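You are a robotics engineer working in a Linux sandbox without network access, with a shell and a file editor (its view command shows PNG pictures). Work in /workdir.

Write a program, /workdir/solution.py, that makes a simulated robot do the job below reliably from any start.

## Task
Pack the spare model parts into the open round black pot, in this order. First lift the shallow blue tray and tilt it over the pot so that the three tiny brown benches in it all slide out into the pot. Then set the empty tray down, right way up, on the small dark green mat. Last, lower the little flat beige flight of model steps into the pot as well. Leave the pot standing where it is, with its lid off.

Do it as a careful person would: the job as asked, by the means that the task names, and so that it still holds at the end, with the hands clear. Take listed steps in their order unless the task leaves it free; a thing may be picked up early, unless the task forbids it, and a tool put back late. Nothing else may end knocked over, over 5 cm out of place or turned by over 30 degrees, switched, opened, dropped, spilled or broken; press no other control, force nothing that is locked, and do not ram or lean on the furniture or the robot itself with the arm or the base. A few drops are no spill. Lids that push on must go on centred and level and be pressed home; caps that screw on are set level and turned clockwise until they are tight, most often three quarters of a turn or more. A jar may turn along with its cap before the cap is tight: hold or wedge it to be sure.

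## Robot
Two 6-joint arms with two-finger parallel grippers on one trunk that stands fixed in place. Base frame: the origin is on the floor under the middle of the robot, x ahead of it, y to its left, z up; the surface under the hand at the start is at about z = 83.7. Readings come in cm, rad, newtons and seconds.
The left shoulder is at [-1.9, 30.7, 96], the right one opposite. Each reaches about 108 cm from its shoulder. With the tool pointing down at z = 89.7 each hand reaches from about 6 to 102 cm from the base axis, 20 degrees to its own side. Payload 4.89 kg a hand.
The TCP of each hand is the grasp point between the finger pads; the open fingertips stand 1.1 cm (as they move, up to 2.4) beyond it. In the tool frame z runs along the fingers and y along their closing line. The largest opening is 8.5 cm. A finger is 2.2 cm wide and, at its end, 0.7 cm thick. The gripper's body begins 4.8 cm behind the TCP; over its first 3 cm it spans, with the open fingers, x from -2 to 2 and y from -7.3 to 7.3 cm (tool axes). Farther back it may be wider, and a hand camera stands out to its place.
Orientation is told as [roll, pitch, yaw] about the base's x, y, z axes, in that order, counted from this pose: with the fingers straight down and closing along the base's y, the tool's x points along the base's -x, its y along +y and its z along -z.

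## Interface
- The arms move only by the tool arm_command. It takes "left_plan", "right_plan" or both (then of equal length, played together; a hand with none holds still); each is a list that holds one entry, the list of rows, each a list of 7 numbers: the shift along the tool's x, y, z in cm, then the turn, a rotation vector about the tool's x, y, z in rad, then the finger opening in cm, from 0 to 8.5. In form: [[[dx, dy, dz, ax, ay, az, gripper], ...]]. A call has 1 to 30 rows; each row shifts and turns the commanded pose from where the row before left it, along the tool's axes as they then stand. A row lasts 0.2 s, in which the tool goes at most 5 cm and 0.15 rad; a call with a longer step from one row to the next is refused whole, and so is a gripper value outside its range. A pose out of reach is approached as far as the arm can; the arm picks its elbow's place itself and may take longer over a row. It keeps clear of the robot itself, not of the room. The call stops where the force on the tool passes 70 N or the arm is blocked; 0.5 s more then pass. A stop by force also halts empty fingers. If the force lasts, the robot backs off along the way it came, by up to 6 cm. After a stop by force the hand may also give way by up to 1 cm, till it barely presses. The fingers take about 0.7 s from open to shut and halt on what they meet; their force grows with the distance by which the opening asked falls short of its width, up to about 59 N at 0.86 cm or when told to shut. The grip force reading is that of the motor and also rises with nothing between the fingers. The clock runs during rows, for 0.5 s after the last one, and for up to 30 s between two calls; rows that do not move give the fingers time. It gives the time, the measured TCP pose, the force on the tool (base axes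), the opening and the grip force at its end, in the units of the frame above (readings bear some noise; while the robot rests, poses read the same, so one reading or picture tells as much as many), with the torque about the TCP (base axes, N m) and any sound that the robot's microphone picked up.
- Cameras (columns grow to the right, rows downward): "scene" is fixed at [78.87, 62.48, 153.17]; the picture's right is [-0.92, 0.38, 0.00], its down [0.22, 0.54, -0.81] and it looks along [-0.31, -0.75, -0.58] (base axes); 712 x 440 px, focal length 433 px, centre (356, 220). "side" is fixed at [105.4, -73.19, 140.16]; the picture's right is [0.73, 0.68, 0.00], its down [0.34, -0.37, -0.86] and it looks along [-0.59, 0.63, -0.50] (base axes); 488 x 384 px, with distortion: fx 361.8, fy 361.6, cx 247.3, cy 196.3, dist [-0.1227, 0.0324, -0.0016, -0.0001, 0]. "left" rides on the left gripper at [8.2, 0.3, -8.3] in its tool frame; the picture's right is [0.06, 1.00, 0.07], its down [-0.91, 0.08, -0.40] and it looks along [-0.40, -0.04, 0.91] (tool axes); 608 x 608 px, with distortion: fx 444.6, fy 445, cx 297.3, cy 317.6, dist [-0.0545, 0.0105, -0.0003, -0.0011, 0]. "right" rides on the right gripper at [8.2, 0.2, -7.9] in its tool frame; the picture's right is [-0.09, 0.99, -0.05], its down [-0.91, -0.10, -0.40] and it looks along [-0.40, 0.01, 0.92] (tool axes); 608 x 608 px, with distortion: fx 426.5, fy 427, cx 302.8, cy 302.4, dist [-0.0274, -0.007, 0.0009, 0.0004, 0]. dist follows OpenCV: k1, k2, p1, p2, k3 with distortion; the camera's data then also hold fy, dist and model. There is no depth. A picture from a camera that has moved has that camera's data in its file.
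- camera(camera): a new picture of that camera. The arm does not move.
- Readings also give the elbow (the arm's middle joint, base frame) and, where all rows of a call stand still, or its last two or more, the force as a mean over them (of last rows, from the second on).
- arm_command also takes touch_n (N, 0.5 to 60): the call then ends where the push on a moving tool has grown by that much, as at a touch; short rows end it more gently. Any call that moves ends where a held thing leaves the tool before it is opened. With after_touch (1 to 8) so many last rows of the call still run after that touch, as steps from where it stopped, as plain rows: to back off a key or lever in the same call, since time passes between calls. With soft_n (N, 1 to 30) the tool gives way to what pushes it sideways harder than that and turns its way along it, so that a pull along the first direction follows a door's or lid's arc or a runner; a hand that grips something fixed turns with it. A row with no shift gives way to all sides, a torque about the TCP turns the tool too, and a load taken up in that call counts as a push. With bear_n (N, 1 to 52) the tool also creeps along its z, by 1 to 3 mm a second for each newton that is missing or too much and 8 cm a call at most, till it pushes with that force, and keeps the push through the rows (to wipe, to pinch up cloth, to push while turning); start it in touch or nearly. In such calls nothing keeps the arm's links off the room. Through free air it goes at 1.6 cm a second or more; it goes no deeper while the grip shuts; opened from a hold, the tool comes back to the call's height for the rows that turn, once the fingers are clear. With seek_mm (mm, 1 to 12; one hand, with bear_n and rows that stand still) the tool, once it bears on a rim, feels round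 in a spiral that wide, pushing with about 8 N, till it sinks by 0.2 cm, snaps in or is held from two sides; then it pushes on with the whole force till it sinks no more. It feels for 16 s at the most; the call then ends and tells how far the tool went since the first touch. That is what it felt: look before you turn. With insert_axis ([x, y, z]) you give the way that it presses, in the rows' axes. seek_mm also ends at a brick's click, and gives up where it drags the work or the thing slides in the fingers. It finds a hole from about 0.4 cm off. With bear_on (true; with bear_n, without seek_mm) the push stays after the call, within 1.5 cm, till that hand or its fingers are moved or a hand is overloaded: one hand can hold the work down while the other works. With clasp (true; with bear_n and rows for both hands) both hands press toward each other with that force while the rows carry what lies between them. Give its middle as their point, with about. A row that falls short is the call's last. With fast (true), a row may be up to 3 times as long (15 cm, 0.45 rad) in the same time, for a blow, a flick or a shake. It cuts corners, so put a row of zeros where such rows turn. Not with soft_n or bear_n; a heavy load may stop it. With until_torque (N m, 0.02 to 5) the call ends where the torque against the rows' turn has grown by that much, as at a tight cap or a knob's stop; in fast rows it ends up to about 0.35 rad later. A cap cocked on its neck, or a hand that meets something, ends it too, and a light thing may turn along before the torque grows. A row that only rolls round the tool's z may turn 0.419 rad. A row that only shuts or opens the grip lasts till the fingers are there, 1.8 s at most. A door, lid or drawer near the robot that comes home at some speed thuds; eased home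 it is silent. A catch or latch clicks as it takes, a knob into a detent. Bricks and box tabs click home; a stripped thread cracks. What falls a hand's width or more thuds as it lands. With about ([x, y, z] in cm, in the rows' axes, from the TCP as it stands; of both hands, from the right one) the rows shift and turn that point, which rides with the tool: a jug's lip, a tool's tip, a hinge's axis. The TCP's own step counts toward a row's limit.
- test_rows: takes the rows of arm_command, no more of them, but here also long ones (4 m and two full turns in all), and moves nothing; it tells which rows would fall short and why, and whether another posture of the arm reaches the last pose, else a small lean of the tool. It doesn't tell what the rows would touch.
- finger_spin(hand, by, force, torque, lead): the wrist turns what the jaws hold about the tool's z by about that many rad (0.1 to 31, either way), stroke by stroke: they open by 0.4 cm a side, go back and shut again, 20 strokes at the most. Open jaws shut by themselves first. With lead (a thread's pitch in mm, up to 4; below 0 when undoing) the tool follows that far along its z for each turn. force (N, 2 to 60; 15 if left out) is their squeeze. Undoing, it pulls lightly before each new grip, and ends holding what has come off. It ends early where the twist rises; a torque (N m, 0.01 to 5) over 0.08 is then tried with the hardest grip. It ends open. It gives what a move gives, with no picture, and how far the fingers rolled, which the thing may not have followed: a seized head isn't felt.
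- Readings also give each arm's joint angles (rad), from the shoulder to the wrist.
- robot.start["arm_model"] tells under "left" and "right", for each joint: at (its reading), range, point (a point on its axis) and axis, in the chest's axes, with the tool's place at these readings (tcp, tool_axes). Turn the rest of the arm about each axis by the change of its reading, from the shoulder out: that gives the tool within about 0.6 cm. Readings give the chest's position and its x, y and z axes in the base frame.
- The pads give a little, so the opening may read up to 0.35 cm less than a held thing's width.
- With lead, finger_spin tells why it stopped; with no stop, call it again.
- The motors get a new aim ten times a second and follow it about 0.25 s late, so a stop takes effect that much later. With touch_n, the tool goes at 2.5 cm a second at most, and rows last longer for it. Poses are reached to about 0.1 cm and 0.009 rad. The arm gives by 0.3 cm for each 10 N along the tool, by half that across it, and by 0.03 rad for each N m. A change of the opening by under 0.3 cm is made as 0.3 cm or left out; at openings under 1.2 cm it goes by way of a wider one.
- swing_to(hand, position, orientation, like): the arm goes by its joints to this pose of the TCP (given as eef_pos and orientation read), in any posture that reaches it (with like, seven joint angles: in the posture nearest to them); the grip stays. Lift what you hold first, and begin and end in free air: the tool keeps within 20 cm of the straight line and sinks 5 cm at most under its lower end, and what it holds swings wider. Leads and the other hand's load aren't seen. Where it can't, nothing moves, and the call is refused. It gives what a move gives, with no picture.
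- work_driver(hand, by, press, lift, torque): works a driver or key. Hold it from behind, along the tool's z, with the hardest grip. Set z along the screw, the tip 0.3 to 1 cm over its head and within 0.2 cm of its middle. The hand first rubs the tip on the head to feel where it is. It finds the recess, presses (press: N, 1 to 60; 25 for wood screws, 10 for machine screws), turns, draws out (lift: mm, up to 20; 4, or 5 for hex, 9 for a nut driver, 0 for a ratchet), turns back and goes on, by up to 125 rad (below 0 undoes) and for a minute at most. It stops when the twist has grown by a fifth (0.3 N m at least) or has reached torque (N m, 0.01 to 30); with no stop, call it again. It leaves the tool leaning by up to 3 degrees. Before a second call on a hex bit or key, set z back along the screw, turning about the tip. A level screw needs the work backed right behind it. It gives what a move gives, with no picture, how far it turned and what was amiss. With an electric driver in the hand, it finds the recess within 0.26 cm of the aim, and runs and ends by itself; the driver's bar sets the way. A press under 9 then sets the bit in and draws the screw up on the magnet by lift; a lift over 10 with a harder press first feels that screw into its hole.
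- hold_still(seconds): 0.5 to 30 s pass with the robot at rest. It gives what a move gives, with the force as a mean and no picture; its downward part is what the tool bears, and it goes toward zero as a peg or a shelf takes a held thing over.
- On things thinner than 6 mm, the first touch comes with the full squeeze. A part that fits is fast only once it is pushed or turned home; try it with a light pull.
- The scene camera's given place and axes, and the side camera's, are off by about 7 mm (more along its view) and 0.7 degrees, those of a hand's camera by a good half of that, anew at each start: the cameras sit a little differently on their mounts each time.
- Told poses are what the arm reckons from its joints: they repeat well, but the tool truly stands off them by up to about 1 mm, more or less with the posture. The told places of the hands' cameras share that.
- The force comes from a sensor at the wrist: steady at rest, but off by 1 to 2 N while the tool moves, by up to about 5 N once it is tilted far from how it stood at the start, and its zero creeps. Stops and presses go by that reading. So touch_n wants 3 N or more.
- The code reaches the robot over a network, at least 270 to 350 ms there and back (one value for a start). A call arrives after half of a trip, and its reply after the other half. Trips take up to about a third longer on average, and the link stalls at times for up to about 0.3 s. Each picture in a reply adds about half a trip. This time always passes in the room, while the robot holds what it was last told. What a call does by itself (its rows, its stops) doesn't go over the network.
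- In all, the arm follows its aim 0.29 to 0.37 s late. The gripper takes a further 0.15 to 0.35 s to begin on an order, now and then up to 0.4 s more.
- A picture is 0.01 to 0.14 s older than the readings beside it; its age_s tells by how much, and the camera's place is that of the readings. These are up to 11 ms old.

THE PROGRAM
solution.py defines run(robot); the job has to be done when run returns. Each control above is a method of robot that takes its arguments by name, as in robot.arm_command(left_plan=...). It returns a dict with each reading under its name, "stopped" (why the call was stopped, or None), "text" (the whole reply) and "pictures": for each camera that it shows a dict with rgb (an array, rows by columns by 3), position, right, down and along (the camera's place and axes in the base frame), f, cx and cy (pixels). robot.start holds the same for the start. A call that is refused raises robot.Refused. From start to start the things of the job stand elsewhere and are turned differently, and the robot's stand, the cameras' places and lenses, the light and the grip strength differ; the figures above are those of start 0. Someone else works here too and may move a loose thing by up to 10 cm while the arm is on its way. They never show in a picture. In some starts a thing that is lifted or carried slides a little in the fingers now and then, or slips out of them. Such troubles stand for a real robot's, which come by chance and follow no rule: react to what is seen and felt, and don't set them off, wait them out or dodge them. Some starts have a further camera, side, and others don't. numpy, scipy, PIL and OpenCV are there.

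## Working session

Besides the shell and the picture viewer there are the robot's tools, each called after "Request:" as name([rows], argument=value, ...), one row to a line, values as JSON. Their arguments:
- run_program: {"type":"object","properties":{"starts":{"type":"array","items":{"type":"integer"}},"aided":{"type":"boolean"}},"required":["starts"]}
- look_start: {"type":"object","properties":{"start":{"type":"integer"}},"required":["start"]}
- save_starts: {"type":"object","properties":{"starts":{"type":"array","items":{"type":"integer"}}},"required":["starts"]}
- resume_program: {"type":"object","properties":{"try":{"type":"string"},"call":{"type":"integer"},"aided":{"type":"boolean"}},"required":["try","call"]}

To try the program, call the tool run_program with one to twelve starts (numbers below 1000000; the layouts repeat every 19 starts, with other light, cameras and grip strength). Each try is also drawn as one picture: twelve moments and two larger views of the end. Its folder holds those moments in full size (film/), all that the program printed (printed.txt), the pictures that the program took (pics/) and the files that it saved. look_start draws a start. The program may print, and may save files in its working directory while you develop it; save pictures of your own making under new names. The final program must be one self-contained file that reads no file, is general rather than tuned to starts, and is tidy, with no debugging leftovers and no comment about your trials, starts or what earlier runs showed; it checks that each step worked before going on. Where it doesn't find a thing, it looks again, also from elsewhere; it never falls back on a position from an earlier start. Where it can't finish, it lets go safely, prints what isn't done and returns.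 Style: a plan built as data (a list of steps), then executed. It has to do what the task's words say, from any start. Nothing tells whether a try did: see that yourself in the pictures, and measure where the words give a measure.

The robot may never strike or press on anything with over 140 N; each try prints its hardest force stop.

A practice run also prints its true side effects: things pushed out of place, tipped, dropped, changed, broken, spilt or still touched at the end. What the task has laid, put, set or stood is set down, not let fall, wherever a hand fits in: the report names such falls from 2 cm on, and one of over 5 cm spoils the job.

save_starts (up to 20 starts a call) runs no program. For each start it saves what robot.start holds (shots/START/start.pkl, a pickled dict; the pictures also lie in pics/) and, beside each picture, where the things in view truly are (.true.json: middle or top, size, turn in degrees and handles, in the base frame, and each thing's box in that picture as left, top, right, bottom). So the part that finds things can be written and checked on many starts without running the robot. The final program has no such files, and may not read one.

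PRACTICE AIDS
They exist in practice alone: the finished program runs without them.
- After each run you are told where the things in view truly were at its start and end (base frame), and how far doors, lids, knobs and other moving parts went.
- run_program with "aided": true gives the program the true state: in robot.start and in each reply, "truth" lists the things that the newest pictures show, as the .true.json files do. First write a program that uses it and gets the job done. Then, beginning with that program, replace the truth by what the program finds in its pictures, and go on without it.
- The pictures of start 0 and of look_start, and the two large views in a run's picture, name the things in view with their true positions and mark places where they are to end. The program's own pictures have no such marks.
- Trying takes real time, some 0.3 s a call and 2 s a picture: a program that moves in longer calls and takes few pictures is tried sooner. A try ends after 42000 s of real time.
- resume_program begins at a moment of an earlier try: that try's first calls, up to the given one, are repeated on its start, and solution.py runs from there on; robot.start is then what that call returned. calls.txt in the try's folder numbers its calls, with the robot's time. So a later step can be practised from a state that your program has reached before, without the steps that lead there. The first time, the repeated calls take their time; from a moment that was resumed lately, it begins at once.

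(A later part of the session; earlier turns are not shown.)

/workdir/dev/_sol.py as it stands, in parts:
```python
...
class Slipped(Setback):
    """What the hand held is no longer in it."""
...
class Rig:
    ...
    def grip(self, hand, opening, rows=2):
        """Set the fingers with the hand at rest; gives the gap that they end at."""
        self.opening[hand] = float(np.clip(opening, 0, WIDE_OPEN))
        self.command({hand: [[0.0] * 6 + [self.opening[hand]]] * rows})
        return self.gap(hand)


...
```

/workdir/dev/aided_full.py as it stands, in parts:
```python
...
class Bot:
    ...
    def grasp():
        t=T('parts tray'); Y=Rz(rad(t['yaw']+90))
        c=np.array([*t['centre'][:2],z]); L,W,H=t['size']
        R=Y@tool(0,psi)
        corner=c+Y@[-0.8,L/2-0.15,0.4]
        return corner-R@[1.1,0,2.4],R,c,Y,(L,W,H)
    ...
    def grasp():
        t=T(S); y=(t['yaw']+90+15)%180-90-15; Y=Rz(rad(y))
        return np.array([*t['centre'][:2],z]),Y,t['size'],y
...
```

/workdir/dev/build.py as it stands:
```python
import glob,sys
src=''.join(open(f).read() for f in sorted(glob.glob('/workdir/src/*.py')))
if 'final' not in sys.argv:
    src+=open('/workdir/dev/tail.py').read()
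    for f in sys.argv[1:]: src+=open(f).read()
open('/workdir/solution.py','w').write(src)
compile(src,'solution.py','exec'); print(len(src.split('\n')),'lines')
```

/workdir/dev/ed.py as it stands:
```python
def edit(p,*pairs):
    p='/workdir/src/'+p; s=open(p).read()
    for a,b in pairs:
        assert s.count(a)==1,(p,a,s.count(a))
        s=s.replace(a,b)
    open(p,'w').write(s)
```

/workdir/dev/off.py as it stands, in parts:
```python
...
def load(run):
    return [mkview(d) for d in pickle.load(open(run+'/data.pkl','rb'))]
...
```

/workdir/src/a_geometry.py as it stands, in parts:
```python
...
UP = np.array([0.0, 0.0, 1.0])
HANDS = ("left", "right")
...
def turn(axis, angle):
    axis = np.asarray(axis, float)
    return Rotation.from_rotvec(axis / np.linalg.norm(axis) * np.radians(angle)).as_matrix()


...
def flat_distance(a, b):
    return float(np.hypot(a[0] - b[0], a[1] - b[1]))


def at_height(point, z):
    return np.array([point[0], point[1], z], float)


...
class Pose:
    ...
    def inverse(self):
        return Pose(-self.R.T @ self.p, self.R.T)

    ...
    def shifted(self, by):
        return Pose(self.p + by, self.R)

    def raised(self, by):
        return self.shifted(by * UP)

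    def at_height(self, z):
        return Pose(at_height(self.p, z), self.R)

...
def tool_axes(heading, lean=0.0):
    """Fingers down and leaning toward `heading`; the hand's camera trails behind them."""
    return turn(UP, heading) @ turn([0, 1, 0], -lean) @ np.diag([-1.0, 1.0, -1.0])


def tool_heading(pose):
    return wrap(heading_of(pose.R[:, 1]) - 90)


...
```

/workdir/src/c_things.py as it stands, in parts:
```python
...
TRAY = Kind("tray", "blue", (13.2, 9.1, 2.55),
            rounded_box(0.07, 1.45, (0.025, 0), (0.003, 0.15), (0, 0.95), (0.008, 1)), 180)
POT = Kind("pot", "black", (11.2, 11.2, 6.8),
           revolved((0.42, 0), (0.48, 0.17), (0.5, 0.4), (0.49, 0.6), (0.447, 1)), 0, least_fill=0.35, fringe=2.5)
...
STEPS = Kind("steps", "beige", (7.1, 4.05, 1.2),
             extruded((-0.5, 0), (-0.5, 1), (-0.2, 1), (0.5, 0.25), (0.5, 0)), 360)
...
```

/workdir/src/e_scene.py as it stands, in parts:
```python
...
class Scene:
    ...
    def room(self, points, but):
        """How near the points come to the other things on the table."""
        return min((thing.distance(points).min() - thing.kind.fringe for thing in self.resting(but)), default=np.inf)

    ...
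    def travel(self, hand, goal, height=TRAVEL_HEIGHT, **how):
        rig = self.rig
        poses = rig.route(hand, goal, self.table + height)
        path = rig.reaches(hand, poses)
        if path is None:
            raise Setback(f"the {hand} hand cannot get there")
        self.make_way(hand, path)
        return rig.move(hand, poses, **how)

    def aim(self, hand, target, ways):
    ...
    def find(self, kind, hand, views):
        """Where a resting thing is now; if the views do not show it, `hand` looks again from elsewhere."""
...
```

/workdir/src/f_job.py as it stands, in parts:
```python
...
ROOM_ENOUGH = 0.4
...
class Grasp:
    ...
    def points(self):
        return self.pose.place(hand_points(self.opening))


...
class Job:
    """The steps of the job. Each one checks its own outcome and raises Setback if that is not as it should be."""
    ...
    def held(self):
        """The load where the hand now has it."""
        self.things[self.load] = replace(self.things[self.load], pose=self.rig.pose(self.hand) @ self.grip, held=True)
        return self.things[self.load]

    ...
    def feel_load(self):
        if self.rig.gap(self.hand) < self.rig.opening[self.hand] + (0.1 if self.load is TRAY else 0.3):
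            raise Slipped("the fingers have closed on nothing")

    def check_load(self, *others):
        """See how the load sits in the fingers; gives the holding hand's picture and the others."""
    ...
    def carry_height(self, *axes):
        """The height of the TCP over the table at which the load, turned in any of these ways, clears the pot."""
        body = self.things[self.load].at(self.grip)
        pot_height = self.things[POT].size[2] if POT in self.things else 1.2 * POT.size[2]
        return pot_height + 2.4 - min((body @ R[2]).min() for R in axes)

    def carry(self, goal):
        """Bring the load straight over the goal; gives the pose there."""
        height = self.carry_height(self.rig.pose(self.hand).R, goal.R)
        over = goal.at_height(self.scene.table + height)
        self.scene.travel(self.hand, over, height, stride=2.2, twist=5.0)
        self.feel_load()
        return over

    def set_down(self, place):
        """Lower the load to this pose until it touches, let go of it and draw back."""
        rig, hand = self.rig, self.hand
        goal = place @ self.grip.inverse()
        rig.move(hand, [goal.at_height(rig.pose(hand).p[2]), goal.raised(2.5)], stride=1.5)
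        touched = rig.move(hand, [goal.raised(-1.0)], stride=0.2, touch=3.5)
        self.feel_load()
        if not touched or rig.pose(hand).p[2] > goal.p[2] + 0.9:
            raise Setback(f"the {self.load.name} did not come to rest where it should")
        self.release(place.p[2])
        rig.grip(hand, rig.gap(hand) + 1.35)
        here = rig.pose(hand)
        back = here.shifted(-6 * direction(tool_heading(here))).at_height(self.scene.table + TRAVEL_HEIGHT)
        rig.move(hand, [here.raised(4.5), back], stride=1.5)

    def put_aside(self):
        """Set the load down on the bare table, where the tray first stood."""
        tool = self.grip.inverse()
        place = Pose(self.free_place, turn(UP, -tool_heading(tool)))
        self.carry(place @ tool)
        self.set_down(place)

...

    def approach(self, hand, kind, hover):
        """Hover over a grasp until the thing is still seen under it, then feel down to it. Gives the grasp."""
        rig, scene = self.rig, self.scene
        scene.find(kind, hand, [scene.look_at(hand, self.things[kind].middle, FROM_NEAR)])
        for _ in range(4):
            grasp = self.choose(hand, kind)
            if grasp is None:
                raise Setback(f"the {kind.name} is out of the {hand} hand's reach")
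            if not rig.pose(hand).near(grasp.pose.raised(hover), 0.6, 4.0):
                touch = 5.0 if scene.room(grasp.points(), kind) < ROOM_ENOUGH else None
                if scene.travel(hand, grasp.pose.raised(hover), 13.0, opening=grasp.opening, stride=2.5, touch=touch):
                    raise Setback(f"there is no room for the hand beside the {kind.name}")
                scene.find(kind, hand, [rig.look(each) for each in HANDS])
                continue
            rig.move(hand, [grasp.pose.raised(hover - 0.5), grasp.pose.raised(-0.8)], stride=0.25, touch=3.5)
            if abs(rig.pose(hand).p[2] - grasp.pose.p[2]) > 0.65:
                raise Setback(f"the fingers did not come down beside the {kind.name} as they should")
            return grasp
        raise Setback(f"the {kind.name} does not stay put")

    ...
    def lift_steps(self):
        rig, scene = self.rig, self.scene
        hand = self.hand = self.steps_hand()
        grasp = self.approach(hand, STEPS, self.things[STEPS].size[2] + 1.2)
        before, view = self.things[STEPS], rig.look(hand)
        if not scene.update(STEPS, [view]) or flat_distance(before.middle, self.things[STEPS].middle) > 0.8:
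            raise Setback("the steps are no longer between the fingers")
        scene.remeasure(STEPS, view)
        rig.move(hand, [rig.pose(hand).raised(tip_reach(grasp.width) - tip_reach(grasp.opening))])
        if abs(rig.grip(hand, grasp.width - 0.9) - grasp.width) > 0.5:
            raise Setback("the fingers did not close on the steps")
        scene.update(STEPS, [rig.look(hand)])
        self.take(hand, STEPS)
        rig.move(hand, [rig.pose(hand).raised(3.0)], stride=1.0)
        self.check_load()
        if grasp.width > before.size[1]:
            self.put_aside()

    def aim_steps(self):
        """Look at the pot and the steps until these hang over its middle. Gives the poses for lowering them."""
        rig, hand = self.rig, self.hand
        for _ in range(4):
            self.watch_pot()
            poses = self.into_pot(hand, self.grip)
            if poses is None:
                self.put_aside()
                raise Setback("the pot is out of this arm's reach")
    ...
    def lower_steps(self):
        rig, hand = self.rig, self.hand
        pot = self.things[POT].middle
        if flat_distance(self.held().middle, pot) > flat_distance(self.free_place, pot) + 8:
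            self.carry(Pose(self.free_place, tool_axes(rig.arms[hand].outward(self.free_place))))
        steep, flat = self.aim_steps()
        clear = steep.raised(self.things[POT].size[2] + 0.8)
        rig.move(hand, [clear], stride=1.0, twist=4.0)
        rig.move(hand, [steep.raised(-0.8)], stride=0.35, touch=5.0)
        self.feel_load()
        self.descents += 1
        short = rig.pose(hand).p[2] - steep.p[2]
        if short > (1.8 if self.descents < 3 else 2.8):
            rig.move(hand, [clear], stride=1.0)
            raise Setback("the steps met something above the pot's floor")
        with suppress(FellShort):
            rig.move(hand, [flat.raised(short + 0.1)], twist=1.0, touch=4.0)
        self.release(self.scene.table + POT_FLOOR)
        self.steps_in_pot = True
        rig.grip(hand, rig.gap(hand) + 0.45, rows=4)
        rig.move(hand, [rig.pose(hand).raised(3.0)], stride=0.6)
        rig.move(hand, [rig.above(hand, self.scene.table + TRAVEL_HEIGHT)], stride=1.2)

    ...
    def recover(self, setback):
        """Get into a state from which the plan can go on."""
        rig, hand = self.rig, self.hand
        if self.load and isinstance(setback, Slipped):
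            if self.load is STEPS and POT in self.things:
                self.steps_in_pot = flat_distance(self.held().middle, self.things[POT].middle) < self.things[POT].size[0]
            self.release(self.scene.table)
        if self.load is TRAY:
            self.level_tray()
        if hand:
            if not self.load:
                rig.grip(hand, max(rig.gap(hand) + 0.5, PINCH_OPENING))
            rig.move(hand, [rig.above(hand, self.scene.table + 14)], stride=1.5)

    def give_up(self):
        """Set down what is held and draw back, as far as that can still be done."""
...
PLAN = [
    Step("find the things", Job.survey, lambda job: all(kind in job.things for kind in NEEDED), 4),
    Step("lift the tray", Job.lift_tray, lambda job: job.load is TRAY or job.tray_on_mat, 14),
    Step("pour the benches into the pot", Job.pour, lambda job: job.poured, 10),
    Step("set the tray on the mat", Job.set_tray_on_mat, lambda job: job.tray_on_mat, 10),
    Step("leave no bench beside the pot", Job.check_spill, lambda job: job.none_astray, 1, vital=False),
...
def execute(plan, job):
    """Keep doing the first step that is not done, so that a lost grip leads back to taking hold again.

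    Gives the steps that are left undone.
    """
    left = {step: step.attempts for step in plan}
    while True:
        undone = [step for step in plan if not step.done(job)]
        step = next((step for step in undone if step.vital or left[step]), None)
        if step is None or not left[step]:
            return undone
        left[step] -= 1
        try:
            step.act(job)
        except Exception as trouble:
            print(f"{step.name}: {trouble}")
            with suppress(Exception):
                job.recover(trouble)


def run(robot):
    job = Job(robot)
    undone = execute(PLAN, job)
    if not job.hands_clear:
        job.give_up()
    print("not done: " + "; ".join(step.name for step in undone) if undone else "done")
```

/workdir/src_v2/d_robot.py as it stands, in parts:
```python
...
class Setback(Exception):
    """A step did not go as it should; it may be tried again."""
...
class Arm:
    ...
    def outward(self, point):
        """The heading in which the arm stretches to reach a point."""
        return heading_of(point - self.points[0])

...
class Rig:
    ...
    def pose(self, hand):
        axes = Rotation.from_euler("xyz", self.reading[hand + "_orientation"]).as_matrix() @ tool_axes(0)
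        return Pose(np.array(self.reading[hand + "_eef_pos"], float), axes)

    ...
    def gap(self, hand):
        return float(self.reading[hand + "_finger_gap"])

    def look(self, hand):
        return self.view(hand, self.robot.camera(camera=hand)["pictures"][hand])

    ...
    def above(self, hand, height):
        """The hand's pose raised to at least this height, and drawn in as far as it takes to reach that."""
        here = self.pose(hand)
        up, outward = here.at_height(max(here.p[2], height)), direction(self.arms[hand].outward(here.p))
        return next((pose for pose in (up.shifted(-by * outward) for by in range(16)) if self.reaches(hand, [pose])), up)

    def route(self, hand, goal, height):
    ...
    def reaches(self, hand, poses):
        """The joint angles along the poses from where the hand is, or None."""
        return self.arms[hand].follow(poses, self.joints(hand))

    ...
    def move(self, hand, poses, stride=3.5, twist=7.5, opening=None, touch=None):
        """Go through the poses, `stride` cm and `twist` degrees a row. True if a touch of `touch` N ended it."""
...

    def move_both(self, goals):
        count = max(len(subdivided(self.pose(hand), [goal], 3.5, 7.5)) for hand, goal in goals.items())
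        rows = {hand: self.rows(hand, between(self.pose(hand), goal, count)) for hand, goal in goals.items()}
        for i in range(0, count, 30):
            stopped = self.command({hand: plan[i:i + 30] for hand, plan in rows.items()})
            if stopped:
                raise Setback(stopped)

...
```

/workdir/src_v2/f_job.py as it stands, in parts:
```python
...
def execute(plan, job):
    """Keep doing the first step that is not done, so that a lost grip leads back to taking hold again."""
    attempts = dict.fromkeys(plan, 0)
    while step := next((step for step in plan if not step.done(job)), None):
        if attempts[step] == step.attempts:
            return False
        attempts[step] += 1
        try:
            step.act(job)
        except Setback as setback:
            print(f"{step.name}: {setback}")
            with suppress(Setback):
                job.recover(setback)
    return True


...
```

```bash
cd /workdir/dev && python3 - <<'E'
from ed import edit
edit('d_robot.py',
('''    def move_both(''','''    def feel_down(self, hand, goal, stride, touch):
        """Sink to a pose, and up to 1 cm past it, until a touch. Gives how far above the pose that was.

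        The force reading is noisy in motion, so an early touch counts only once it repeats.
        """
        heights = [np.inf]
        for _ in range(4):
            self.move(hand, [goal.raised(-1.0)], stride=stride, touch=touch)
            heights.append(self.pose(hand).p[2] - goal.p[2])
            if heights[-1] < 0.5 or heights[-2] - heights[-1] < 0.3:
                break
        return heights[-1]

    def move_both('''),
('''        return next((pose for pose in (up.shifted(-by * outward) for by in range(16)) if self.reaches(hand, [pose])), up)
''','''        poses = (up.shifted(-by * outward) for by in range(16))
        return next((pose for pose in poses if self.reaches(hand, [pose])), up)
'''))
edit('e_scene.py',('''        return rig.move(hand, poses, **how)
''','''        rig.move(hand, poses, **how)
'''))
edit('f_job.py',
('''                touch = 5.0 if scene.room(grasp.points(), kind) < ROOM_ENOUGH else None
                if scene.travel(hand, grasp.pose.raised(hover), 13.0, opening=grasp.opening, stride=2.5, touch=touch):
                    raise Setback(f"there is no room for the hand beside the {kind.name}")
                scene.find(kind, hand, [rig.look(each) for each in HANDS])
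                continue
            rig.move(hand, [grasp.pose.raised(hover - 0.5), grasp.pose.raised(-0.8)], stride=0.25, touch=3.5)
            if abs(rig.pose(hand).p[2] - grasp.pose.p[2]) > 0.65:
''','''                self.hover(hand, kind, grasp, hover)
                scene.find(kind, hand, [rig.look(each) for each in HANDS])
                continue
            rig.move(hand, [grasp.pose.raised(hover - 0.5)], stride=0.5)
            if abs(rig.feel_down(hand, grasp.pose, stride=0.25, touch=3.5)) > 0.7:
'''),
('''    def approach(self, hand, kind, hover):''','''    def hover(self, hand, kind, grasp, height):
        """Bring the fingers to this height over a grasp; where other things stand near, by feel."""
        goal, tight = grasp.pose.raised(height), self.scene.room(grasp.points(), kind) < ROOM_ENOUGH
        self.scene.travel(hand, goal.raised(6 * tight), 13.0, opening=grasp.opening, stride=2.5)
        if tight and self.rig.feel_down(hand, goal.raised(1.0), stride=0.5, touch=6.0) > 0.5:
            raise Setback(f"there is no room for the hand beside the {kind.name}")

    def approach(self, hand, kind, hover):'''),
('''        touched = rig.move(hand, [goal.raised(-1.0)], stride=0.2, touch=3.5)
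        self.feel_load()
        if not touched or rig.pose(hand).p[2] > goal.p[2] + 0.9:
            raise Setback(f"the {self.load.name} did not come to rest where it should")
''','''        short = rig.feel_down(hand, goal, stride=0.2, touch=3.5)
        self.feel_load()
        if not -0.9 < short < 1.5:
            raise Setback(f"the {self.load.name} did not come to rest at the right height")
'''),
('''    def carry(self, goal):
        """Bring the load straight over the goal; gives the pose there."""
        height = self.carry_height(self.rig.pose(self.hand).R, goal.R)
        over = goal.at_height(self.scene.table + height)
        self.scene.travel(self.hand, over, height, stride=2.2, twist=5.0)
        self.feel_load()
        return over
''','''    def carry(self, goal, height=None):
        """Bring the load straight over the goal."""
        height = height or self.carry_height(self.rig.pose(self.hand).R, goal.R)
        self.scene.travel(self.hand, goal.at_height(self.scene.table + height), height, stride=2.2, twist=5.0)
        self.feel_load()
'''),
('''        self.check_load()
        if grasp.width > before.size[1]:
            self.put_aside()
''','''        self.check_load()

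    def bring_steps_near(self):
        """Have the steps near the pot and held by their sides. From afar they go low, where the way is clear."""
        steps, pot, place = self.held(), self.things[POT], self.free_place
        if self.rig.gap(self.hand) > steps.size[:2].mean():
            self.put_aside()
            raise Setback("the steps need a narrower grip to fit the pot")
        if flat_distance(steps.middle, pot.middle) > flat_distance(place, pot.middle) + 8:
            clear = self.scene.room(np.linspace(steps.pose.p, place, 20), STEPS) > 5
            self.carry(Pose(place, tool_axes(self.rig.arms[self.hand].outward(place))), 6.5 if clear else None)
'''),
('''        pot = self.things[POT].middle
        if flat_distance(self.held().middle, pot) > flat_distance(self.free_place, pot) + 8:
            self.carry(Pose(self.free_place, tool_axes(rig.arms[hand].outward(self.free_place))))
''','''        self.bring_steps_near()
'''),
('''        rig.move(hand, [steep.raised(-0.8)], stride=0.35, touch=5.0)
        self.feel_load()
        self.descents += 1
        short = rig.pose(hand).p[2] - steep.p[2]
''','''        short = rig.feel_down(hand, steep, stride=0.35, touch=4.0)
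        self.feel_load()
        self.descents += 1
'''),
('''            rig.move(hand, [flat.raised(short + 0.1)], twist=1.0, touch=4.0)
''','''            if not rig.move(hand, [flat.raised(short + 0.1)], twist=1.0, touch=4.0):
                rig.move(hand, [flat.raised(-0.5)], stride=0.2, touch=4.0)
'''),
('''            if self.load is STEPS and POT in self.things:
                self.steps_in_pot = flat_distance(self.held().middle, self.things[POT].middle) < self.things[POT].size[0]
''','''            if self.load is STEPS and (pot := self.things.get(POT)):
                self.steps_in_pot = flat_distance(self.held().middle, pot.middle) < pot.size[0]
'''),
('''    undone = execute(PLAN, job)
    if not job.hands_clear:
        job.give_up()
    print("not done: " + "; ".join(step.name for step in undone) if undone else "done")
''','''    execute(PLAN, job)
    if not job.hands_clear:
        job.give_up()
    undone = [step.name for step in PLAN if not step.done(job)]
    print("not done: " + "; ".join(undone) if undone else "done")
'''),
('''taking hold again.

    Gives the steps that are left undone.
    """
    left = {step: step.attempts for step in plan}
    while True:
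        undone = [step for step in plan if not step.done(job)]
        step = next((step for step in undone if step.vital or left[step]), None)
        if step is None or not left[step]:
            return undone
''','''taking hold again."""
    left = {step: step.attempts for step in plan}
    while True:
        step = next((step for step in plan if not step.done(job) and (step.vital or left[step])), None)
        if step is None or not left[step]:
            return
'''))
E
cd ..; python3 dev/build.py
```

```text
1617 lines
```

Request:
run_program(starts=[41])

```text
start 41: the program ran to its end; ended at 197 s after 109 calls; force stops 0; side effects: none; picture: runs/024_start41/film.png
truly, at the start (base frame, cm): parts tray middle [60.0, 5.2, 85.5], turned -85.0 degrees; airbrush cleaning pot middle [56.7, -11.5, 87.8], turned -72.0 degrees; model waiting bench middle [58.5, 5.1, 85.2], turned -85.0 degrees; model waiting bench middle [61.5, 5.4, 85.2], turned -85.0 degrees; model waiting bench middle [60.0, 5.2, 85.2], turned -85.0 degrees; small craft mat middle [82.8, -0.7, 84.5], turned -85.0 degrees; model entrance steps middle [60.6, 17.4, 84.8], turned -84.0 degrees
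truly, at the end (base frame, cm): parts tray middle [82.6, -0.7, 85.9], turned -85.0 degrees; airbrush cleaning pot middle [56.7, -11.5, 87.8], turned -72.0 degrees; model waiting bench middle [57.2, -7.1, 85.0], turned -168.0 degrees; model waiting bench middle [62.0, -9.6, 85.0], turned 172.0 degrees; model waiting bench middle [60.5, -6.9, 85.0], turned 156.0 degrees; small craft mat middle [82.8, -0.7, 84.5], turned -85.0 degrees; model entrance steps middle [58.1, -11.5, 85.3], turned -42.0 degrees; cleaning pot lid middle [66.3, -39.3, 89.0], turned -85.0 degrees
truly, parts that move: magnifier turns from -5 (shut) to 95 (open) degrees: -0.2 at the start, -0.3 to -0.2 on the way, -0.3 at the end; magnifier wing nut turns from -180 (shut) to 90 (open) degrees: 0 at the start, 0 to 0 on the way, 0 at the end; clip arm turns from -60 (shut) to 60 (open) degrees: -0 at the start, -0 to -0 on the way, -0 at the end; clip wing nut turns from -180 (shut) to 90 (open) degrees: 0 at the start, 0 to 0 on the way, 0 at the end; stand cross bar turns from -60 (shut) to 60 (open) degrees: 0 at the start, 0 to 0 on the way, 0 at the end; spare-clamp wing nut turns from -180 (shut) to 90 (open) degrees: 0 at the start, 0 to 0 on the way, 0 at the end; crocodile clip turns from 0 (shut) to 26 (open) degrees: -0.1 at the start, -0.1 to -0.1 on the way, -0.1 at the end; bar wing nut turns from -180 (shut) to 90 (open) degrees: 0 at the start, 0 to 0 on the way, 0 at the end
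done
```

```bash
cd /workdir/dev && python3 - <<'E'
from ed import edit
edit('f_job.py',('''self.rig.feel_down(hand, goal.raised(1.0), stride=0.5, touch=6.0) > 0.5:''','''self.rig.move(hand, [goal], stride=0.5, touch=6.0):'''))
E
cat > x_fault.py <<'E'

_KEYS = {(57.3, 1.7): 'steps_tangent', (54.9, -1.3): 'steps_in', (54.8, -8.2): 'tray_at_pot', (61.2, 4.3): 'tray_at_mat', (57., -6.6): 'pot_lost', (62.6, 7.5): 'steps_diag'}
_F = {}
def _fault(job, name):
    if 'name' not in _F: _F['name'] = _KEYS[min(_KEYS, key=lambda k: flat_distance(k, job.free_place))]
    if _F['name'] == name:
        _F['name'] = None; print('INJECT', name); return True
def _drop(job):
    job.rig.grip(job.hand, job.rig.gap(job.hand) + 2.0, rows=4); raise Slipped('injected')
_near = Job.bring_steps_near
def _near2(job):
    for name, hd, extra in (('steps_tangent', 0, 0), ('steps_diag', 30, 1.3)):
        if _fault(job, name):
            pot, st, rig, h = job.things[POT], job.things[STEPS], job.rig, job.hand
            d = pot.size[0] / 2 + st.size[1] / 2 + extra
            place = Pose(pot.pose.p + [0, d + 5, 0], turn(UP, hd - tool_heading(job.grip.inverse())))
            job.carry(place @ job.grip.inverse()); job.set_down(place)
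            rig.grip(h, 0.0); a = Pose(pot.pose.p + [0, d + 11, 2.65], tool_axes(90 + hd - 180))
            job.scene.travel(h, a); rig.move(h, [a.shifted(np.array([0, -11 + (st.size[1] / 2 + 1.15) / np.cos(np.radians(hd)), 0]))], stride=.5)
            rig.move(h, [rig.pose(h).shifted(np.array([0, 3, 0])), a.raised(12)])
            raise Setback('injected')
    _near(job)
Job.bring_steps_near = _near2
_aim = Job.aim_steps
def _aim2(job):
    r = _aim(job)
    if _fault(job, 'steps_in'): _drop(job)
    return r
Job.aim_steps = _aim2
_aimp = Job.aim_pour
def _aimp2(job, first):
    r = _aimp(job, first)
    if _fault(job, 'tray_at_pot'): _drop(job)
    if first and _fault(job, 'pot_lost'):
        del job.things[POT]; raise Setback('injected')
    return r
Job.aim_pour = _aimp2
_sd = Job.set_down
def _sd2(job, place):
    if job.load is TRAY and _fault(job, 'tray_at_mat'): _drop(job)
    _sd(job, place)
Job.set_down = _sd2
E
cd ..; python3 dev/build.py dev/x_fault.py
```

```text
1659 lines
```

Request:
run_program(starts=[42,43,45,48,50,39], aided=true)

```text
start 42: the program ran to its end; ended at 459 s after 238 calls; force stops 1, the hardest at 71 N; side effects: pot was pushed out of place; picture: runs/025_start42/film.png
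truly, at the start (base frame, cm): parts tray middle [57.3, 1.7, 85.6], turned -84.0 degrees; airbrush cleaning pot middle [60.0, -22.3, 87.8], turned 136.0 degrees; model waiting bench middle [55.8, 1.5, 85.3], turned -84.0 degrees; model waiting bench middle [58.8, 1.9, 85.3], turned -84.0 degrees; model waiting bench middle [57.3, 1.7, 85.3], turned -84.0 degrees; small craft mat middle [80.4, -3.6, 84.6], turned -84.0 degrees; model entrance steps middle [45.0, 19.3, 84.9], turned -152.0 degrees
truly, at the end (base frame, cm): parts tray middle [80.0, -3.7, 86.1], turned -83.0 degrees; airbrush cleaning pot middle [50.6, 12.6, 87.8], turned -151.0 degrees; model waiting bench middle [47.7, 9.8, 84.9], turned 120.0 degrees; model waiting bench middle [48.4, 11.6, 84.9], turned -49.0 degrees; model waiting bench middle [48.7, 12.7, 85.1], turned -44.0 degrees; small craft mat middle [80.4, -3.6, 84.5], turned -84.0 degrees; model entrance steps middle [42.1, 16.5, 84.9], turned -134.0 degrees; cleaning pot lid middle [64.9, -42.9, 89.0], turned -84.0 degrees
truly, parts that move: magnifier turns from -5 (shut) to 95 (open) degrees: -0.2 at the start, -0.4 to -0.2 on the way, -0.4 at the end; magnifier wing nut turns from -180 (shut) to 90 (open) degrees: 0 at the start, 0 to 0 on the way, 0 at the end; spare-clamp wing nut turns from -180 (shut) to 90 (open) degrees: 0 at the start, 0 to 0 on the way, 0 at the end; clip arm turns from -60 (shut) to 60 (open) degrees: -0 at the start, -0 to -0 on the way, -0 at the end; stand cross bar turns from -60 (shut) to 60 (open) degrees: 0 at the start, 0 to 0 on the way, 0 at the end; spare clamp pin turns from -50 (shut) to 50 (open) degrees: -0 at the start, -0 to -0 on the way, -0 at the end; crocodile clip turns from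 0 (shut) to 26 (open) degrees: -0 at the start, -0 to -0 on the way, -0 at the end; clip wing nut turns from -180 (shut) to 90 (open) degrees: 0 at the start, 0 to 0 on the way, 0 at the end
INJECT steps_tangent
lower the steps into the pot: injected
lift the steps: there is no room for the hand beside the steps
lift the steps: there is no room for the hand beside the steps
lower the steps into the pot: the steps need a narrower grip to fit the pot
lift the steps: the steps does not stay put
lift the steps: the left hand fell short of its goal
lift the steps: the left hand fell short of its goal
lift the steps: the left hand fell short of its goal
lift the steps: the fingers did not come down beside the steps as they should
lift the steps: it slipped out of the fingers
lift the steps: it slipped out of the fingers
lift the steps: it slipped out of the fingers
lift the steps: stopped in row 13 (left hand): the force on the tool passed its limit at 71 N (the readings are from after the stop); the commanded pose is now the measured one
lift the steps: the steps does not stay put
not done: lift the steps; lower the steps into the pot; check the result

start 43: the program ran to its end; ended at 187 s after 103 calls; force stops 0; side effects: model entrance steps was let fall 9 cm into its place; picture: runs/025_start43/film.png
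truly, at the start (base frame, cm): parts tray middle [54.9, -1.3, 83.6], turned -93.0 degrees; airbrush cleaning pot middle [48.3, -19.5, 85.8], turned -145.0 degrees; model waiting bench middle [53.5, -1.2, 83.2], turned -93.0 degrees; model waiting bench middle [56.4, -1.3, 83.2], turned -93.0 degrees; model waiting bench middle [54.9, -1.3, 83.2], turned -93.0 degrees; small craft mat middle [76.6, -9.9, 82.5], turned -93.0 degrees; model entrance steps middle [52.6, 23.9, 82.8], turned -33.0 degrees; cleaning pot lid middle [55.7, -45.7, 86.9], turned -93.0 degrees
truly, at the end (base frame, cm): parts tray middle [76.3, -9.6, 84.0], turned -92.0 degrees; airbrush cleaning pot middle [48.3, -19.5, 85.8], turned -145.0 degrees; model waiting bench middle [45.9, -19.2, 83.0], turned -123.0 degrees; model waiting bench middle [46.0, -23.0, 82.9], turned 115.0 degrees; model waiting bench middle [50.0, -25.3, 83.0], turned -175.0 degrees; small craft mat middle [76.6, -9.9, 82.5], turned -93.0 degrees; model entrance steps middle [49.2, -21.3, 83.7], turned -20.0 degrees; cleaning pot lid middle [55.7, -45.7, 86.9], turned -93.0 degrees
truly, parts that move: magnifier turns from -5 (shut) to 95 (open) degrees: -0.1 at the start, -0.2 to -0.1 on the way, -0.2 at the end; magnifier wing nut turns from -180 (shut) to 90 (open) degrees: 0 at the start, 0 to 0 on the way, 0 at the end; spare-clamp wing nut turns from -180 (shut) to 90 (open) degrees: 0 at the start, 0 to 0 on the way, 0 at the end; spare clamp pin turns from -50 (shut) to 50 (open) degrees: -0 at the start, -0 to -0 on the way, -0 at the end; pliers handle turns from 0 (shut) to 50 (open) degrees: 34 at the start, 34 to 34 on the way, 34 at the end; stand cross bar turns from -60 (shut) to 60 (open)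 degrees: 0 at the start, 0 to 0 on the way, 0 at the end; clip arm turns from -60 (shut) to 60 (open) degrees: -0 at the start, -0 to -0 on the way, -0 at the end; bar wing nut turns from -180 (shut) to 90 (open) degrees: 0 at the start, 0 to 0 on the way, 0 at the end
INJECT steps_in
lower the steps into the pot: injected
done

start 45: the program ran to its end; ended at 495 s after 307 calls; force stops 0; side effects: parts tray was dropped, not set down; picture: runs/025_start45/film.png
truly, at the start (base frame, cm): parts tray middle [54.8, -8.2, 86.2], turned -97.0 degrees; airbrush cleaning pot middle [56.4, -31.0, 88.3], turned -138.0 degrees; model waiting bench middle [53.4, -8.0, 85.9], turned -97.0 degrees; model waiting bench middle [56.2, -8.3, 85.9], turned -97.0 degrees; model waiting bench middle [54.8, -8.2, 85.9], turned -97.0 degrees; small craft mat middle [75.3, -18.0, 85.2], turned -97.0 degrees; model entrance steps middle [52.0, 17.0, 85.5], turned 147.0 degrees; magnifier middle [78.8, -2.1, 90.6], turned to -0.2 degrees (shut -5.0, open 95.0); magnifier wing nut middle [84.5, -3.2, 93.8], turned to 0.0 degrees (shut -180.0, open 90.0)
truly, at the end (base frame, cm): parts tray middle [62.1, -23.1, 89.7], turned -113.0 degrees; airbrush cleaning pot middle [56.4, -31.0, 88.3], turned -138.0 degrees; model waiting bench middle [64.8, -20.0, 86.7], turned -112.0 degrees; model waiting bench middle [67.2, -21.0, 86.7], turned -112.0 degrees; model waiting bench middle [66.0, -20.7, 86.4], turned -114.0 degrees; small craft mat middle [75.3, -18.0, 85.2], turned -97.0 degrees; model entrance steps middle [52.0, 17.0, 85.5], turned 147.0 degrees; cleaning pot lid middle [52.5, -51.5, 89.5], turned -97.0 degrees
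truly, parts that move: magnifier turns from -5 (shut) to 95 (open) degrees: -0.2 at the start, -0.2 to -0.2 on the way, -0.2 at the end; magnifier wing nut turns from -180 (shut) to 90 (open) degrees: 0 at the start, 0 to 0 on the way, 0 at the end; clip arm turns from -60 (shut) to 60 (open) degrees: -0 at the start, -0 to -0 on the way, -0 at the end; crocodile clip turns from 0 (shut) to 26 (open) degrees: -0.1 at the start, -0.1 to -0.1 on the way, -0.1 at the end; clip wing nut turns from -180 (shut) to 90 (open) degrees: 0 at the start, 0 to 0 on the way, 0 at the end; pliers handle turns from 0 (shut) to 50 (open) degrees: 34 at the start, 34 to 34 on the way, 34 at the end; spare clamp pin turns from -50 (shut) to 50 (open) degrees: -0 at the start, -0 to -0 on the way, -0 at the end; spare-clamp wing nut turns from -180 (shut) to 90 (open) degrees: -0 at the start, -0 to -0 on the way, -0 at the end
INJECT tray_at_pot
pour the benches into the pot: injected
lift the tray: the tray is no longer to be seen there
find the things: not found: tray
find the things: not found: tray
find the things: not found: tray
not done: find the things; lift the tray; pour the benches into the pot; set the tray on the mat; leave no bench beside the pot; lift the steps; lower the steps into the pot; check the result

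start 48: the program ran to its end; ended at 226 s after 130 calls; force stops 0; side effects: none; picture: runs/025_start48/film.png
truly, at the start (base frame, cm): parts tray middle [61.2, 4.3, 88.0], turned -87.0 degrees; airbrush cleaning pot middle [64.4, -14.0, 90.3], turned -135.0 degrees; model waiting bench middle [59.7, 4.2, 87.7], turned -87.0 degrees; model waiting bench middle [62.7, 4.3, 87.7], turned -87.0 degrees; model waiting bench middle [61.2, 4.3, 87.7], turned -87.0 degrees; small craft mat middle [84.1, -2.2, 87.0], turned -87.0 degrees; model entrance steps middle [73.8, 20.8, 87.3], turned -161.0 degrees
truly, at the end (base frame, cm): parts tray middle [83.7, -2.7, 88.5], turned -86.0 degrees; airbrush cleaning pot middle [64.7, -14.1, 90.3], turned -136.0 degrees; model waiting bench middle [69.5, -16.2, 87.5], turned -35.0 degrees; model waiting bench middle [66.4, -12.0, 87.5], turned 154.0 degrees; model waiting bench middle [62.3, -17.3, 87.5], turned 114.0 degrees; small craft mat middle [84.1, -2.2, 87.0], turned -87.0 degrees; model entrance steps middle [65.4, -16.1, 87.8], turned 127.0 degrees; cleaning pot lid middle [66.6, -40.8, 91.5], turned -87.0 degrees
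truly, parts that move: magnifier turns from -5 (shut) to 95 (open) degrees: -0.2 at the start, -0.6 to -0.2 on the way, -0.6 at the end; magnifier wing nut turns from -180 (shut) to 90 (open) degrees: 0 at the start, 0 to 0 on the way, 0 at the end; spare-clamp wing nut turns from -180 (shut) to 90 (open) degrees: 0 at the start, 0 to 0 on the way, 0 at the end; spare clamp pin turns from -50 (shut) to 50 (open) degrees: -0 at the start, -0 to -0 on the way, -0 at the end; stand cross bar turns from -60 (shut) to 60 (open) degrees: 0 at the start, 0 to 0 on the way, 0 at the end; clip wing nut turns from -180 (shut) to 90 (open) degrees: -0 at the start, -0 to -0 on the way, -0 at the end; clip arm turns from -60 (shut) to 60 (open) degrees: -0 at the start, -0 to -0 on the way, -0 at the end; crocodile clip turns from 0 (shut) to 26 (open) degrees: -0.1 at the start, -0.1 to -0.1 on the way, -0.1 at the end
INJECT tray_at_mat
set the tray on the mat: injected
done

start 50: the program ran to its end; ended at 249 s after 135 calls; force stops 0; side effects: none; picture: runs/025_start50/film.png
truly, at the start (base frame, cm): parts tray middle [57.0, -6.6, 84.9], turned -94.0 degrees; airbrush cleaning pot middle [55.8, -25.2, 87.1], turned 61.0 degrees; model waiting bench middle [55.5, -6.5, 84.6], turned -94.0 degrees; model waiting bench middle [58.5, -6.7, 84.6], turned -94.0 degrees; model waiting bench middle [57.0, -6.6, 84.6], turned -94.0 degrees; small craft mat middle [78.5, -15.6, 83.9], turned -94.0 degrees; model entrance steps middle [66.1, 8.9, 84.2], turned 35.0 degrees; cleaning pot lid middle [57.0, -51.0, 88.3], turned -94.0 degrees
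truly, at the end (base frame, cm): parts tray middle [78.3, -15.5, 85.3], turned -94.0 degrees; airbrush cleaning pot middle [55.8, -25.2, 87.1], turned 61.0 degrees; model waiting bench middle [57.1, -24.3, 84.4], turned -42.0 degrees; model waiting bench middle [54.0, -26.5, 84.4], turned 135.0 degrees; model waiting bench middle [51.2, -25.7, 84.6], turned 114.0 degrees; small craft mat middle [78.5, -15.6, 83.9], turned -94.0 degrees; model entrance steps middle [53.2, -24.5, 85.3], turned -64.0 degrees; cleaning pot lid middle [57.0, -51.0, 88.3], turned -94.0 degrees
truly, parts that move: clip arm turns from -60 (shut) to 60 (open) degrees: -0 at the start, -0 to -0 on the way, -0 at the end; crocodile clip turns from 0 (shut) to 26 (open) degrees: -0.1 at the start, -0.1 to -0.1 on the way, -0.1 at the end; clip wing nut turns from -180 (shut) to 90 (open) degrees: 0 at the start, 0 to 0 on the way, 0 at the end; spare-clamp wing nut turns from -180 (shut) to 90 (open) degrees: 0 at the start, 0 to 0 on the way, 0 at the end; magnifier turns from -5 (shut) to 95 (open) degrees: -0.2 at the start, -0.3 to -0.2 on the way, -0.3 at the end; spare clamp pin turns from -50 (shut) to 50 (open) degrees: -0 at the start, -0 to -0 on the way, -0 at the end; pliers handle turns from 0 (shut) to 50 (open) degrees: 34 at the start, 34 to 34 on the way, 34 at the end; magnifier wing nut turns from -180 (shut) to 90 (open) degrees: 0 at the start, 0 to 0 on the way, 0 at the end
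INJECT pot_lost
pour the benches into the pot: injected
done

start 39: the program ran to its end; ended at 248 s after 131 calls; force stops 0; side effects: none; picture: runs/025_start39/film.png
truly, at the start (base frame, cm): parts tray middle [62.6, 7.5, 77.2], turned -84.0 degrees; airbrush cleaning pot middle [58.8, -13.3, 79.3], turned 90.0 degrees; model waiting bench middle [61.2, 7.3, 76.9], turned -84.0 degrees; model waiting bench middle [63.9, 7.6, 76.9], turned -84.0 degrees; model waiting bench middle [62.6, 7.5, 76.9], turned -84.0 degrees; small craft mat middle [83.5, 2.7, 76.3], turned -84.0 degrees; model entrance steps middle [55.3, 35.1, 76.6], turned 175.0 degrees; cleaning pot lid middle [69.5, -32.8, 80.3], turned -84.0 degrees
truly, at the end (base frame, cm): parts tray middle [83.2, 2.7, 77.6], turned -84.0 degrees; airbrush cleaning pot middle [59.1, -13.6, 79.3], turned 90.0 degrees; model waiting bench middle [59.6, -10.9, 76.6], turned -47.0 degrees; model waiting bench middle [58.0, -12.5, 76.6], turned 148.0 degrees; model waiting bench middle [60.3, -14.0, 76.6], turned -70.0 degrees; small craft mat middle [83.5, 2.7, 76.3], turned -84.0 degrees; model entrance steps middle [56.5, -13.2, 77.5], turned 143.0 degrees
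truly, parts that move: magnifier turns from -5 (shut) to 95 (open) degrees: -0.3 at the start, -0.4 to -0.3 on the way, -0.4 at the end; magnifier wing nut turns from -180 (shut) to 90 (open) degrees: -0 at the start, -0 to -0 on the way, -0 at the end; clip arm turns from -60 (shut) to 60 (open) degrees: -0 at the start, -0 to -0 on the way, -0 at the end; clip wing nut turns from -180 (shut) to 90 (open) degrees: 0 at the start, 0 to 0 on the way, 0 at the end; stand cross bar turns from -60 (shut) to 60 (open) degrees: 0 at the start, 0 to 0 on the way, 0 at the end; crocodile clip turns from 0 (shut) to 26 (open) degrees: -0 at the start, -0 to -0 on the way, -0 at the end; spare-clamp wing nut turns from -180 (shut) to 90 (open) degrees: 0 at the start, 0 to 0 on the way, 0 at the end; spare clamp pin turns from -50 (shut) to 50 (open) degrees: -0 at the start, -0 to -0 on the way, -0 at the end
INJECT steps_diag
lower the steps into the pot: injected
done
```

```bash
cd /workdir; grep -v ' pic ' runs/025_start42/log.txt | sed -n '/PRINT lower.*injected/,$p' | sed -E 's/ tilt 0.0 size\[[^]]*\]//; s/eft hand.*force on the tool//' | cut -c1-110 | head -58 | tail -55
```

```text
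== lift the steps
   [100] t182 left 14 [ 59.95 -10.65 100.42] [0. 0. 0.] F [-0.2  0.   0.6] gap 8.52  
 update True steps p[ 58.62 -15.96  84.94] yaw -0.1 sup 0.98 fill 1.00 seen 1.00
   [102] t188 left 19 [ 58.56 -16.58  93.94] [ -0.   0. -90.] F [0.4 0.9 0.2] gap 8.52  
   [103] t191 left 12 [ 58.68 -16.52  89.54] [  0.   0. -90.] F [-0.1  0.7  0.3] gap 8.52  changed b 
PRINT lift the steps: there is no room for the hand beside the steps
   [104] t192 left 2 [ 58.73 -16.54  89.53] [ -0.   0. -90.] F [0.3 0.3 0. ] gap 8.52  
   [105] t195 left 6 [ 58.68 -16.61  98.27] [  0.   0. -90.] F [ 0.2  0.2 -0.3] gap 8.52  
== lift the steps
   [107] t200 left 18 [ 60.1  -15.66 100.41] [-0.  0. -0.] F [0.2 1.2 0.3] gap 8.52  
 update True steps p[ 58.63 -15.96  84.94] yaw -0.1 sup 0.99 fill 1.00 seen 0.73
   [109] t204 left 15 [ 58.6  -16.58  93.98] [ -0.   0. -90.] F [0.2 0.3 0.6] gap 8.52  
   [110] t208 left 13 [ 58.72 -16.53  88.42] [  1.  -0. -90.] F [ 0.4  0.3 -0.3] gap 8.52  changed b 
PRINT lift the steps: there is no room for the hand beside the steps
   [111] t209 left 2 [ 58.66 -16.54  88.48] [  0.  -0. -90.] F [ 1.1 -0.2  0.3] gap 8.52  
   [112] t211 left 7 [ 58.59 -16.52  98.19] [  0.  -0. -90.] F [-0.2  0.7 -0.6] gap 8.52  
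== lift the steps
   [114] t216 left 18 [ 60.18 -15.71 100.44] [ 0.  0. -0.] F [-0.1  0.9  0.1] gap 8.52  
 update True steps p[ 58.64 -15.97  84.94] yaw -0.1 sup 0.93 fill 1.00 seen 0.73
   [116] t221 left 15 [ 58.6  -16.66  93.97] [ -0.   0. -90.] F [-0.7  0.   0.1] gap 8.52  
   [117] t224 left 13 [ 58.72 -16.64  88.23] [  1.  -0. -90.] F [1.6 0.4 4.7] gap 8.52  
 update True steps p[ 58.63 -15.95  84.94] yaw -0.4 sup 0.77 fill 0.97 seen 1.00
   [120] t227 left 2 [ 58.54 -16.58  87.36] [ -0.   0. -90.] F [1.5 1.1 3.1] gap 8.52  
   [121] t229 left 13 [ 58.54 -16.58  86.  ] [ -0.   0. -91.] F [0.5 0.8 1.3] gap 8.52 ft hand): the force on 
   [122] t230 left 7 [ 58.55 -16.58  86.  ] [ -0.  -0. -91.] F [0.1 0.8 1.3] gap 8.52 ft hand): the force on t
 update True steps p[ 58.65 -15.93  84.94] yaw -0.2 sup 0.63 fill 0.94 seen 0.80
   [124] t232 left 1 [ 58.56 -16.59  86.39] [ -0.   0. -91.] F [ 0.   1.4 -0.2] gap 8.52  
   [125] t234 left 2 [ 58.56 -16.59  86.43] [ -0.   0. -91.] F [0.  1.1 0.5] gap 7.51  
 update True steps p[ 58.57 -15.83  84.93] yaw -0.5 sup 0.92 fill 0.92 seen 0.67
   [127] t236 left 3 [ 58.52 -16.61  89.4 ] [ -1.   0. -91.] F [-0.1  0.6 -2.4] gap 7.51  
 held moved [ 0.    0.03 -0.02] 0.5deg steps p[ 58.52 -15.82  87.88] yaw -0.5 tilt 0.6 size[7.47 4.07 1.44] su
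== lower the steps into the pot
   [129] t243 left 25 [57.95  1.73 96.27] [-0.  0.  0.] F [ 0.5 -0.6 -2.1] gap 7.51  
   [130] t245 left 6 [58.04  1.75 88.86] [-0.  1.  0.] F [ 0.   0.  -2.1] gap 7.51  
   [131] t249 left 18 [58.04  1.72 86.53] [-0.  1.  0.] F [ 0.1 -0.1 -0.1] gap 7.51  changed b 
   [132] t251 left 2 [58.05  1.73 86.49] [-0.  1.  0.] F [ 0.3  0.1 -0.2] gap 8.52  
   [133] t254 left 11 [ 52.03   1.8  101.13] [-0.  1.  0.] F [ 1.   0.2 -0.2] gap 8.52  
PRINT lower the steps into the pot: the steps need a narrower grip to fit the pot
   [134] t255 left 2 [ 52.04   1.79 101.13] [-0.  1.  0.] F [ 0.7  0.3 -0.2] gap 8.52  
   [135] t256 left 1 [ 52.04   1.79 101.13] [-0.  1.  0.] F [ 0.6  0.4 -0.5] gap 8.52  
== lift the steps
   [137] t259 left 6 [ 58.8    2.   100.48] [-0.  1.  0.] F [ 0.   0.4 -0.3] gap 8.52  
 update True steps p[57.3   1.71 84.93] yaw 89.8 sup 0.78 fill 0.85 seen 1.00
   [139] t266 left 21 [57.27 -0.83 88.97] [  0.   0. -91.] F [1.8 0.6 3.9] gap 5.88  
 update True steps p[56.73  2.44 84.93] yaw 54.4 sup 0.57 fill 0.68 seen 1.47
   [142] t272 left 16 [55.23  0.25 88.89] [  -0.   -0. -125.] F [ 2.3 -0.6  3.8] gap 5.93  
 update True steps p[54.76  4.41 84.93] yaw -143.1 sup 0.52 fill 0.68 seen 1.32
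   [145] t280 left 30 [56.84  5.87 93.35] [-1. -0. 37.] F [ 1.3 -1.3 10.1] gap 5.59  
   [146] t281 left 2 [56.75  5.98 88.71] [-0. -0. 37.] F [ 1.5 -0.9  1.7] gap 5.57  
 update True steps p[52.24  5.68 84.93] yaw 52.3 sup 0.68 fill 0.94 seen 1.72
   [149] t290 left 30 [50.64  3.58 93.2 ] [   0.    0. -128.] F [-0.1  1.2  4.1] gap 5.52  
   [150] t292 left 2 [50.66  3.55 89.11] [   0.    0. -128.] F [ 0.9 -0.9  5. ] gap 5.83  
 update True steps p[52.4   7.2  84.93] yaw 40.1 sup 0.70 fill 0.74 seen 1.30
PRINT lift the steps: the steps does not stay put
   [153] t296 left 2 [50.69  3.59 89.36] [   1.    0. -128.] F [1.4 1.3 4.6] gap 6.72  
```

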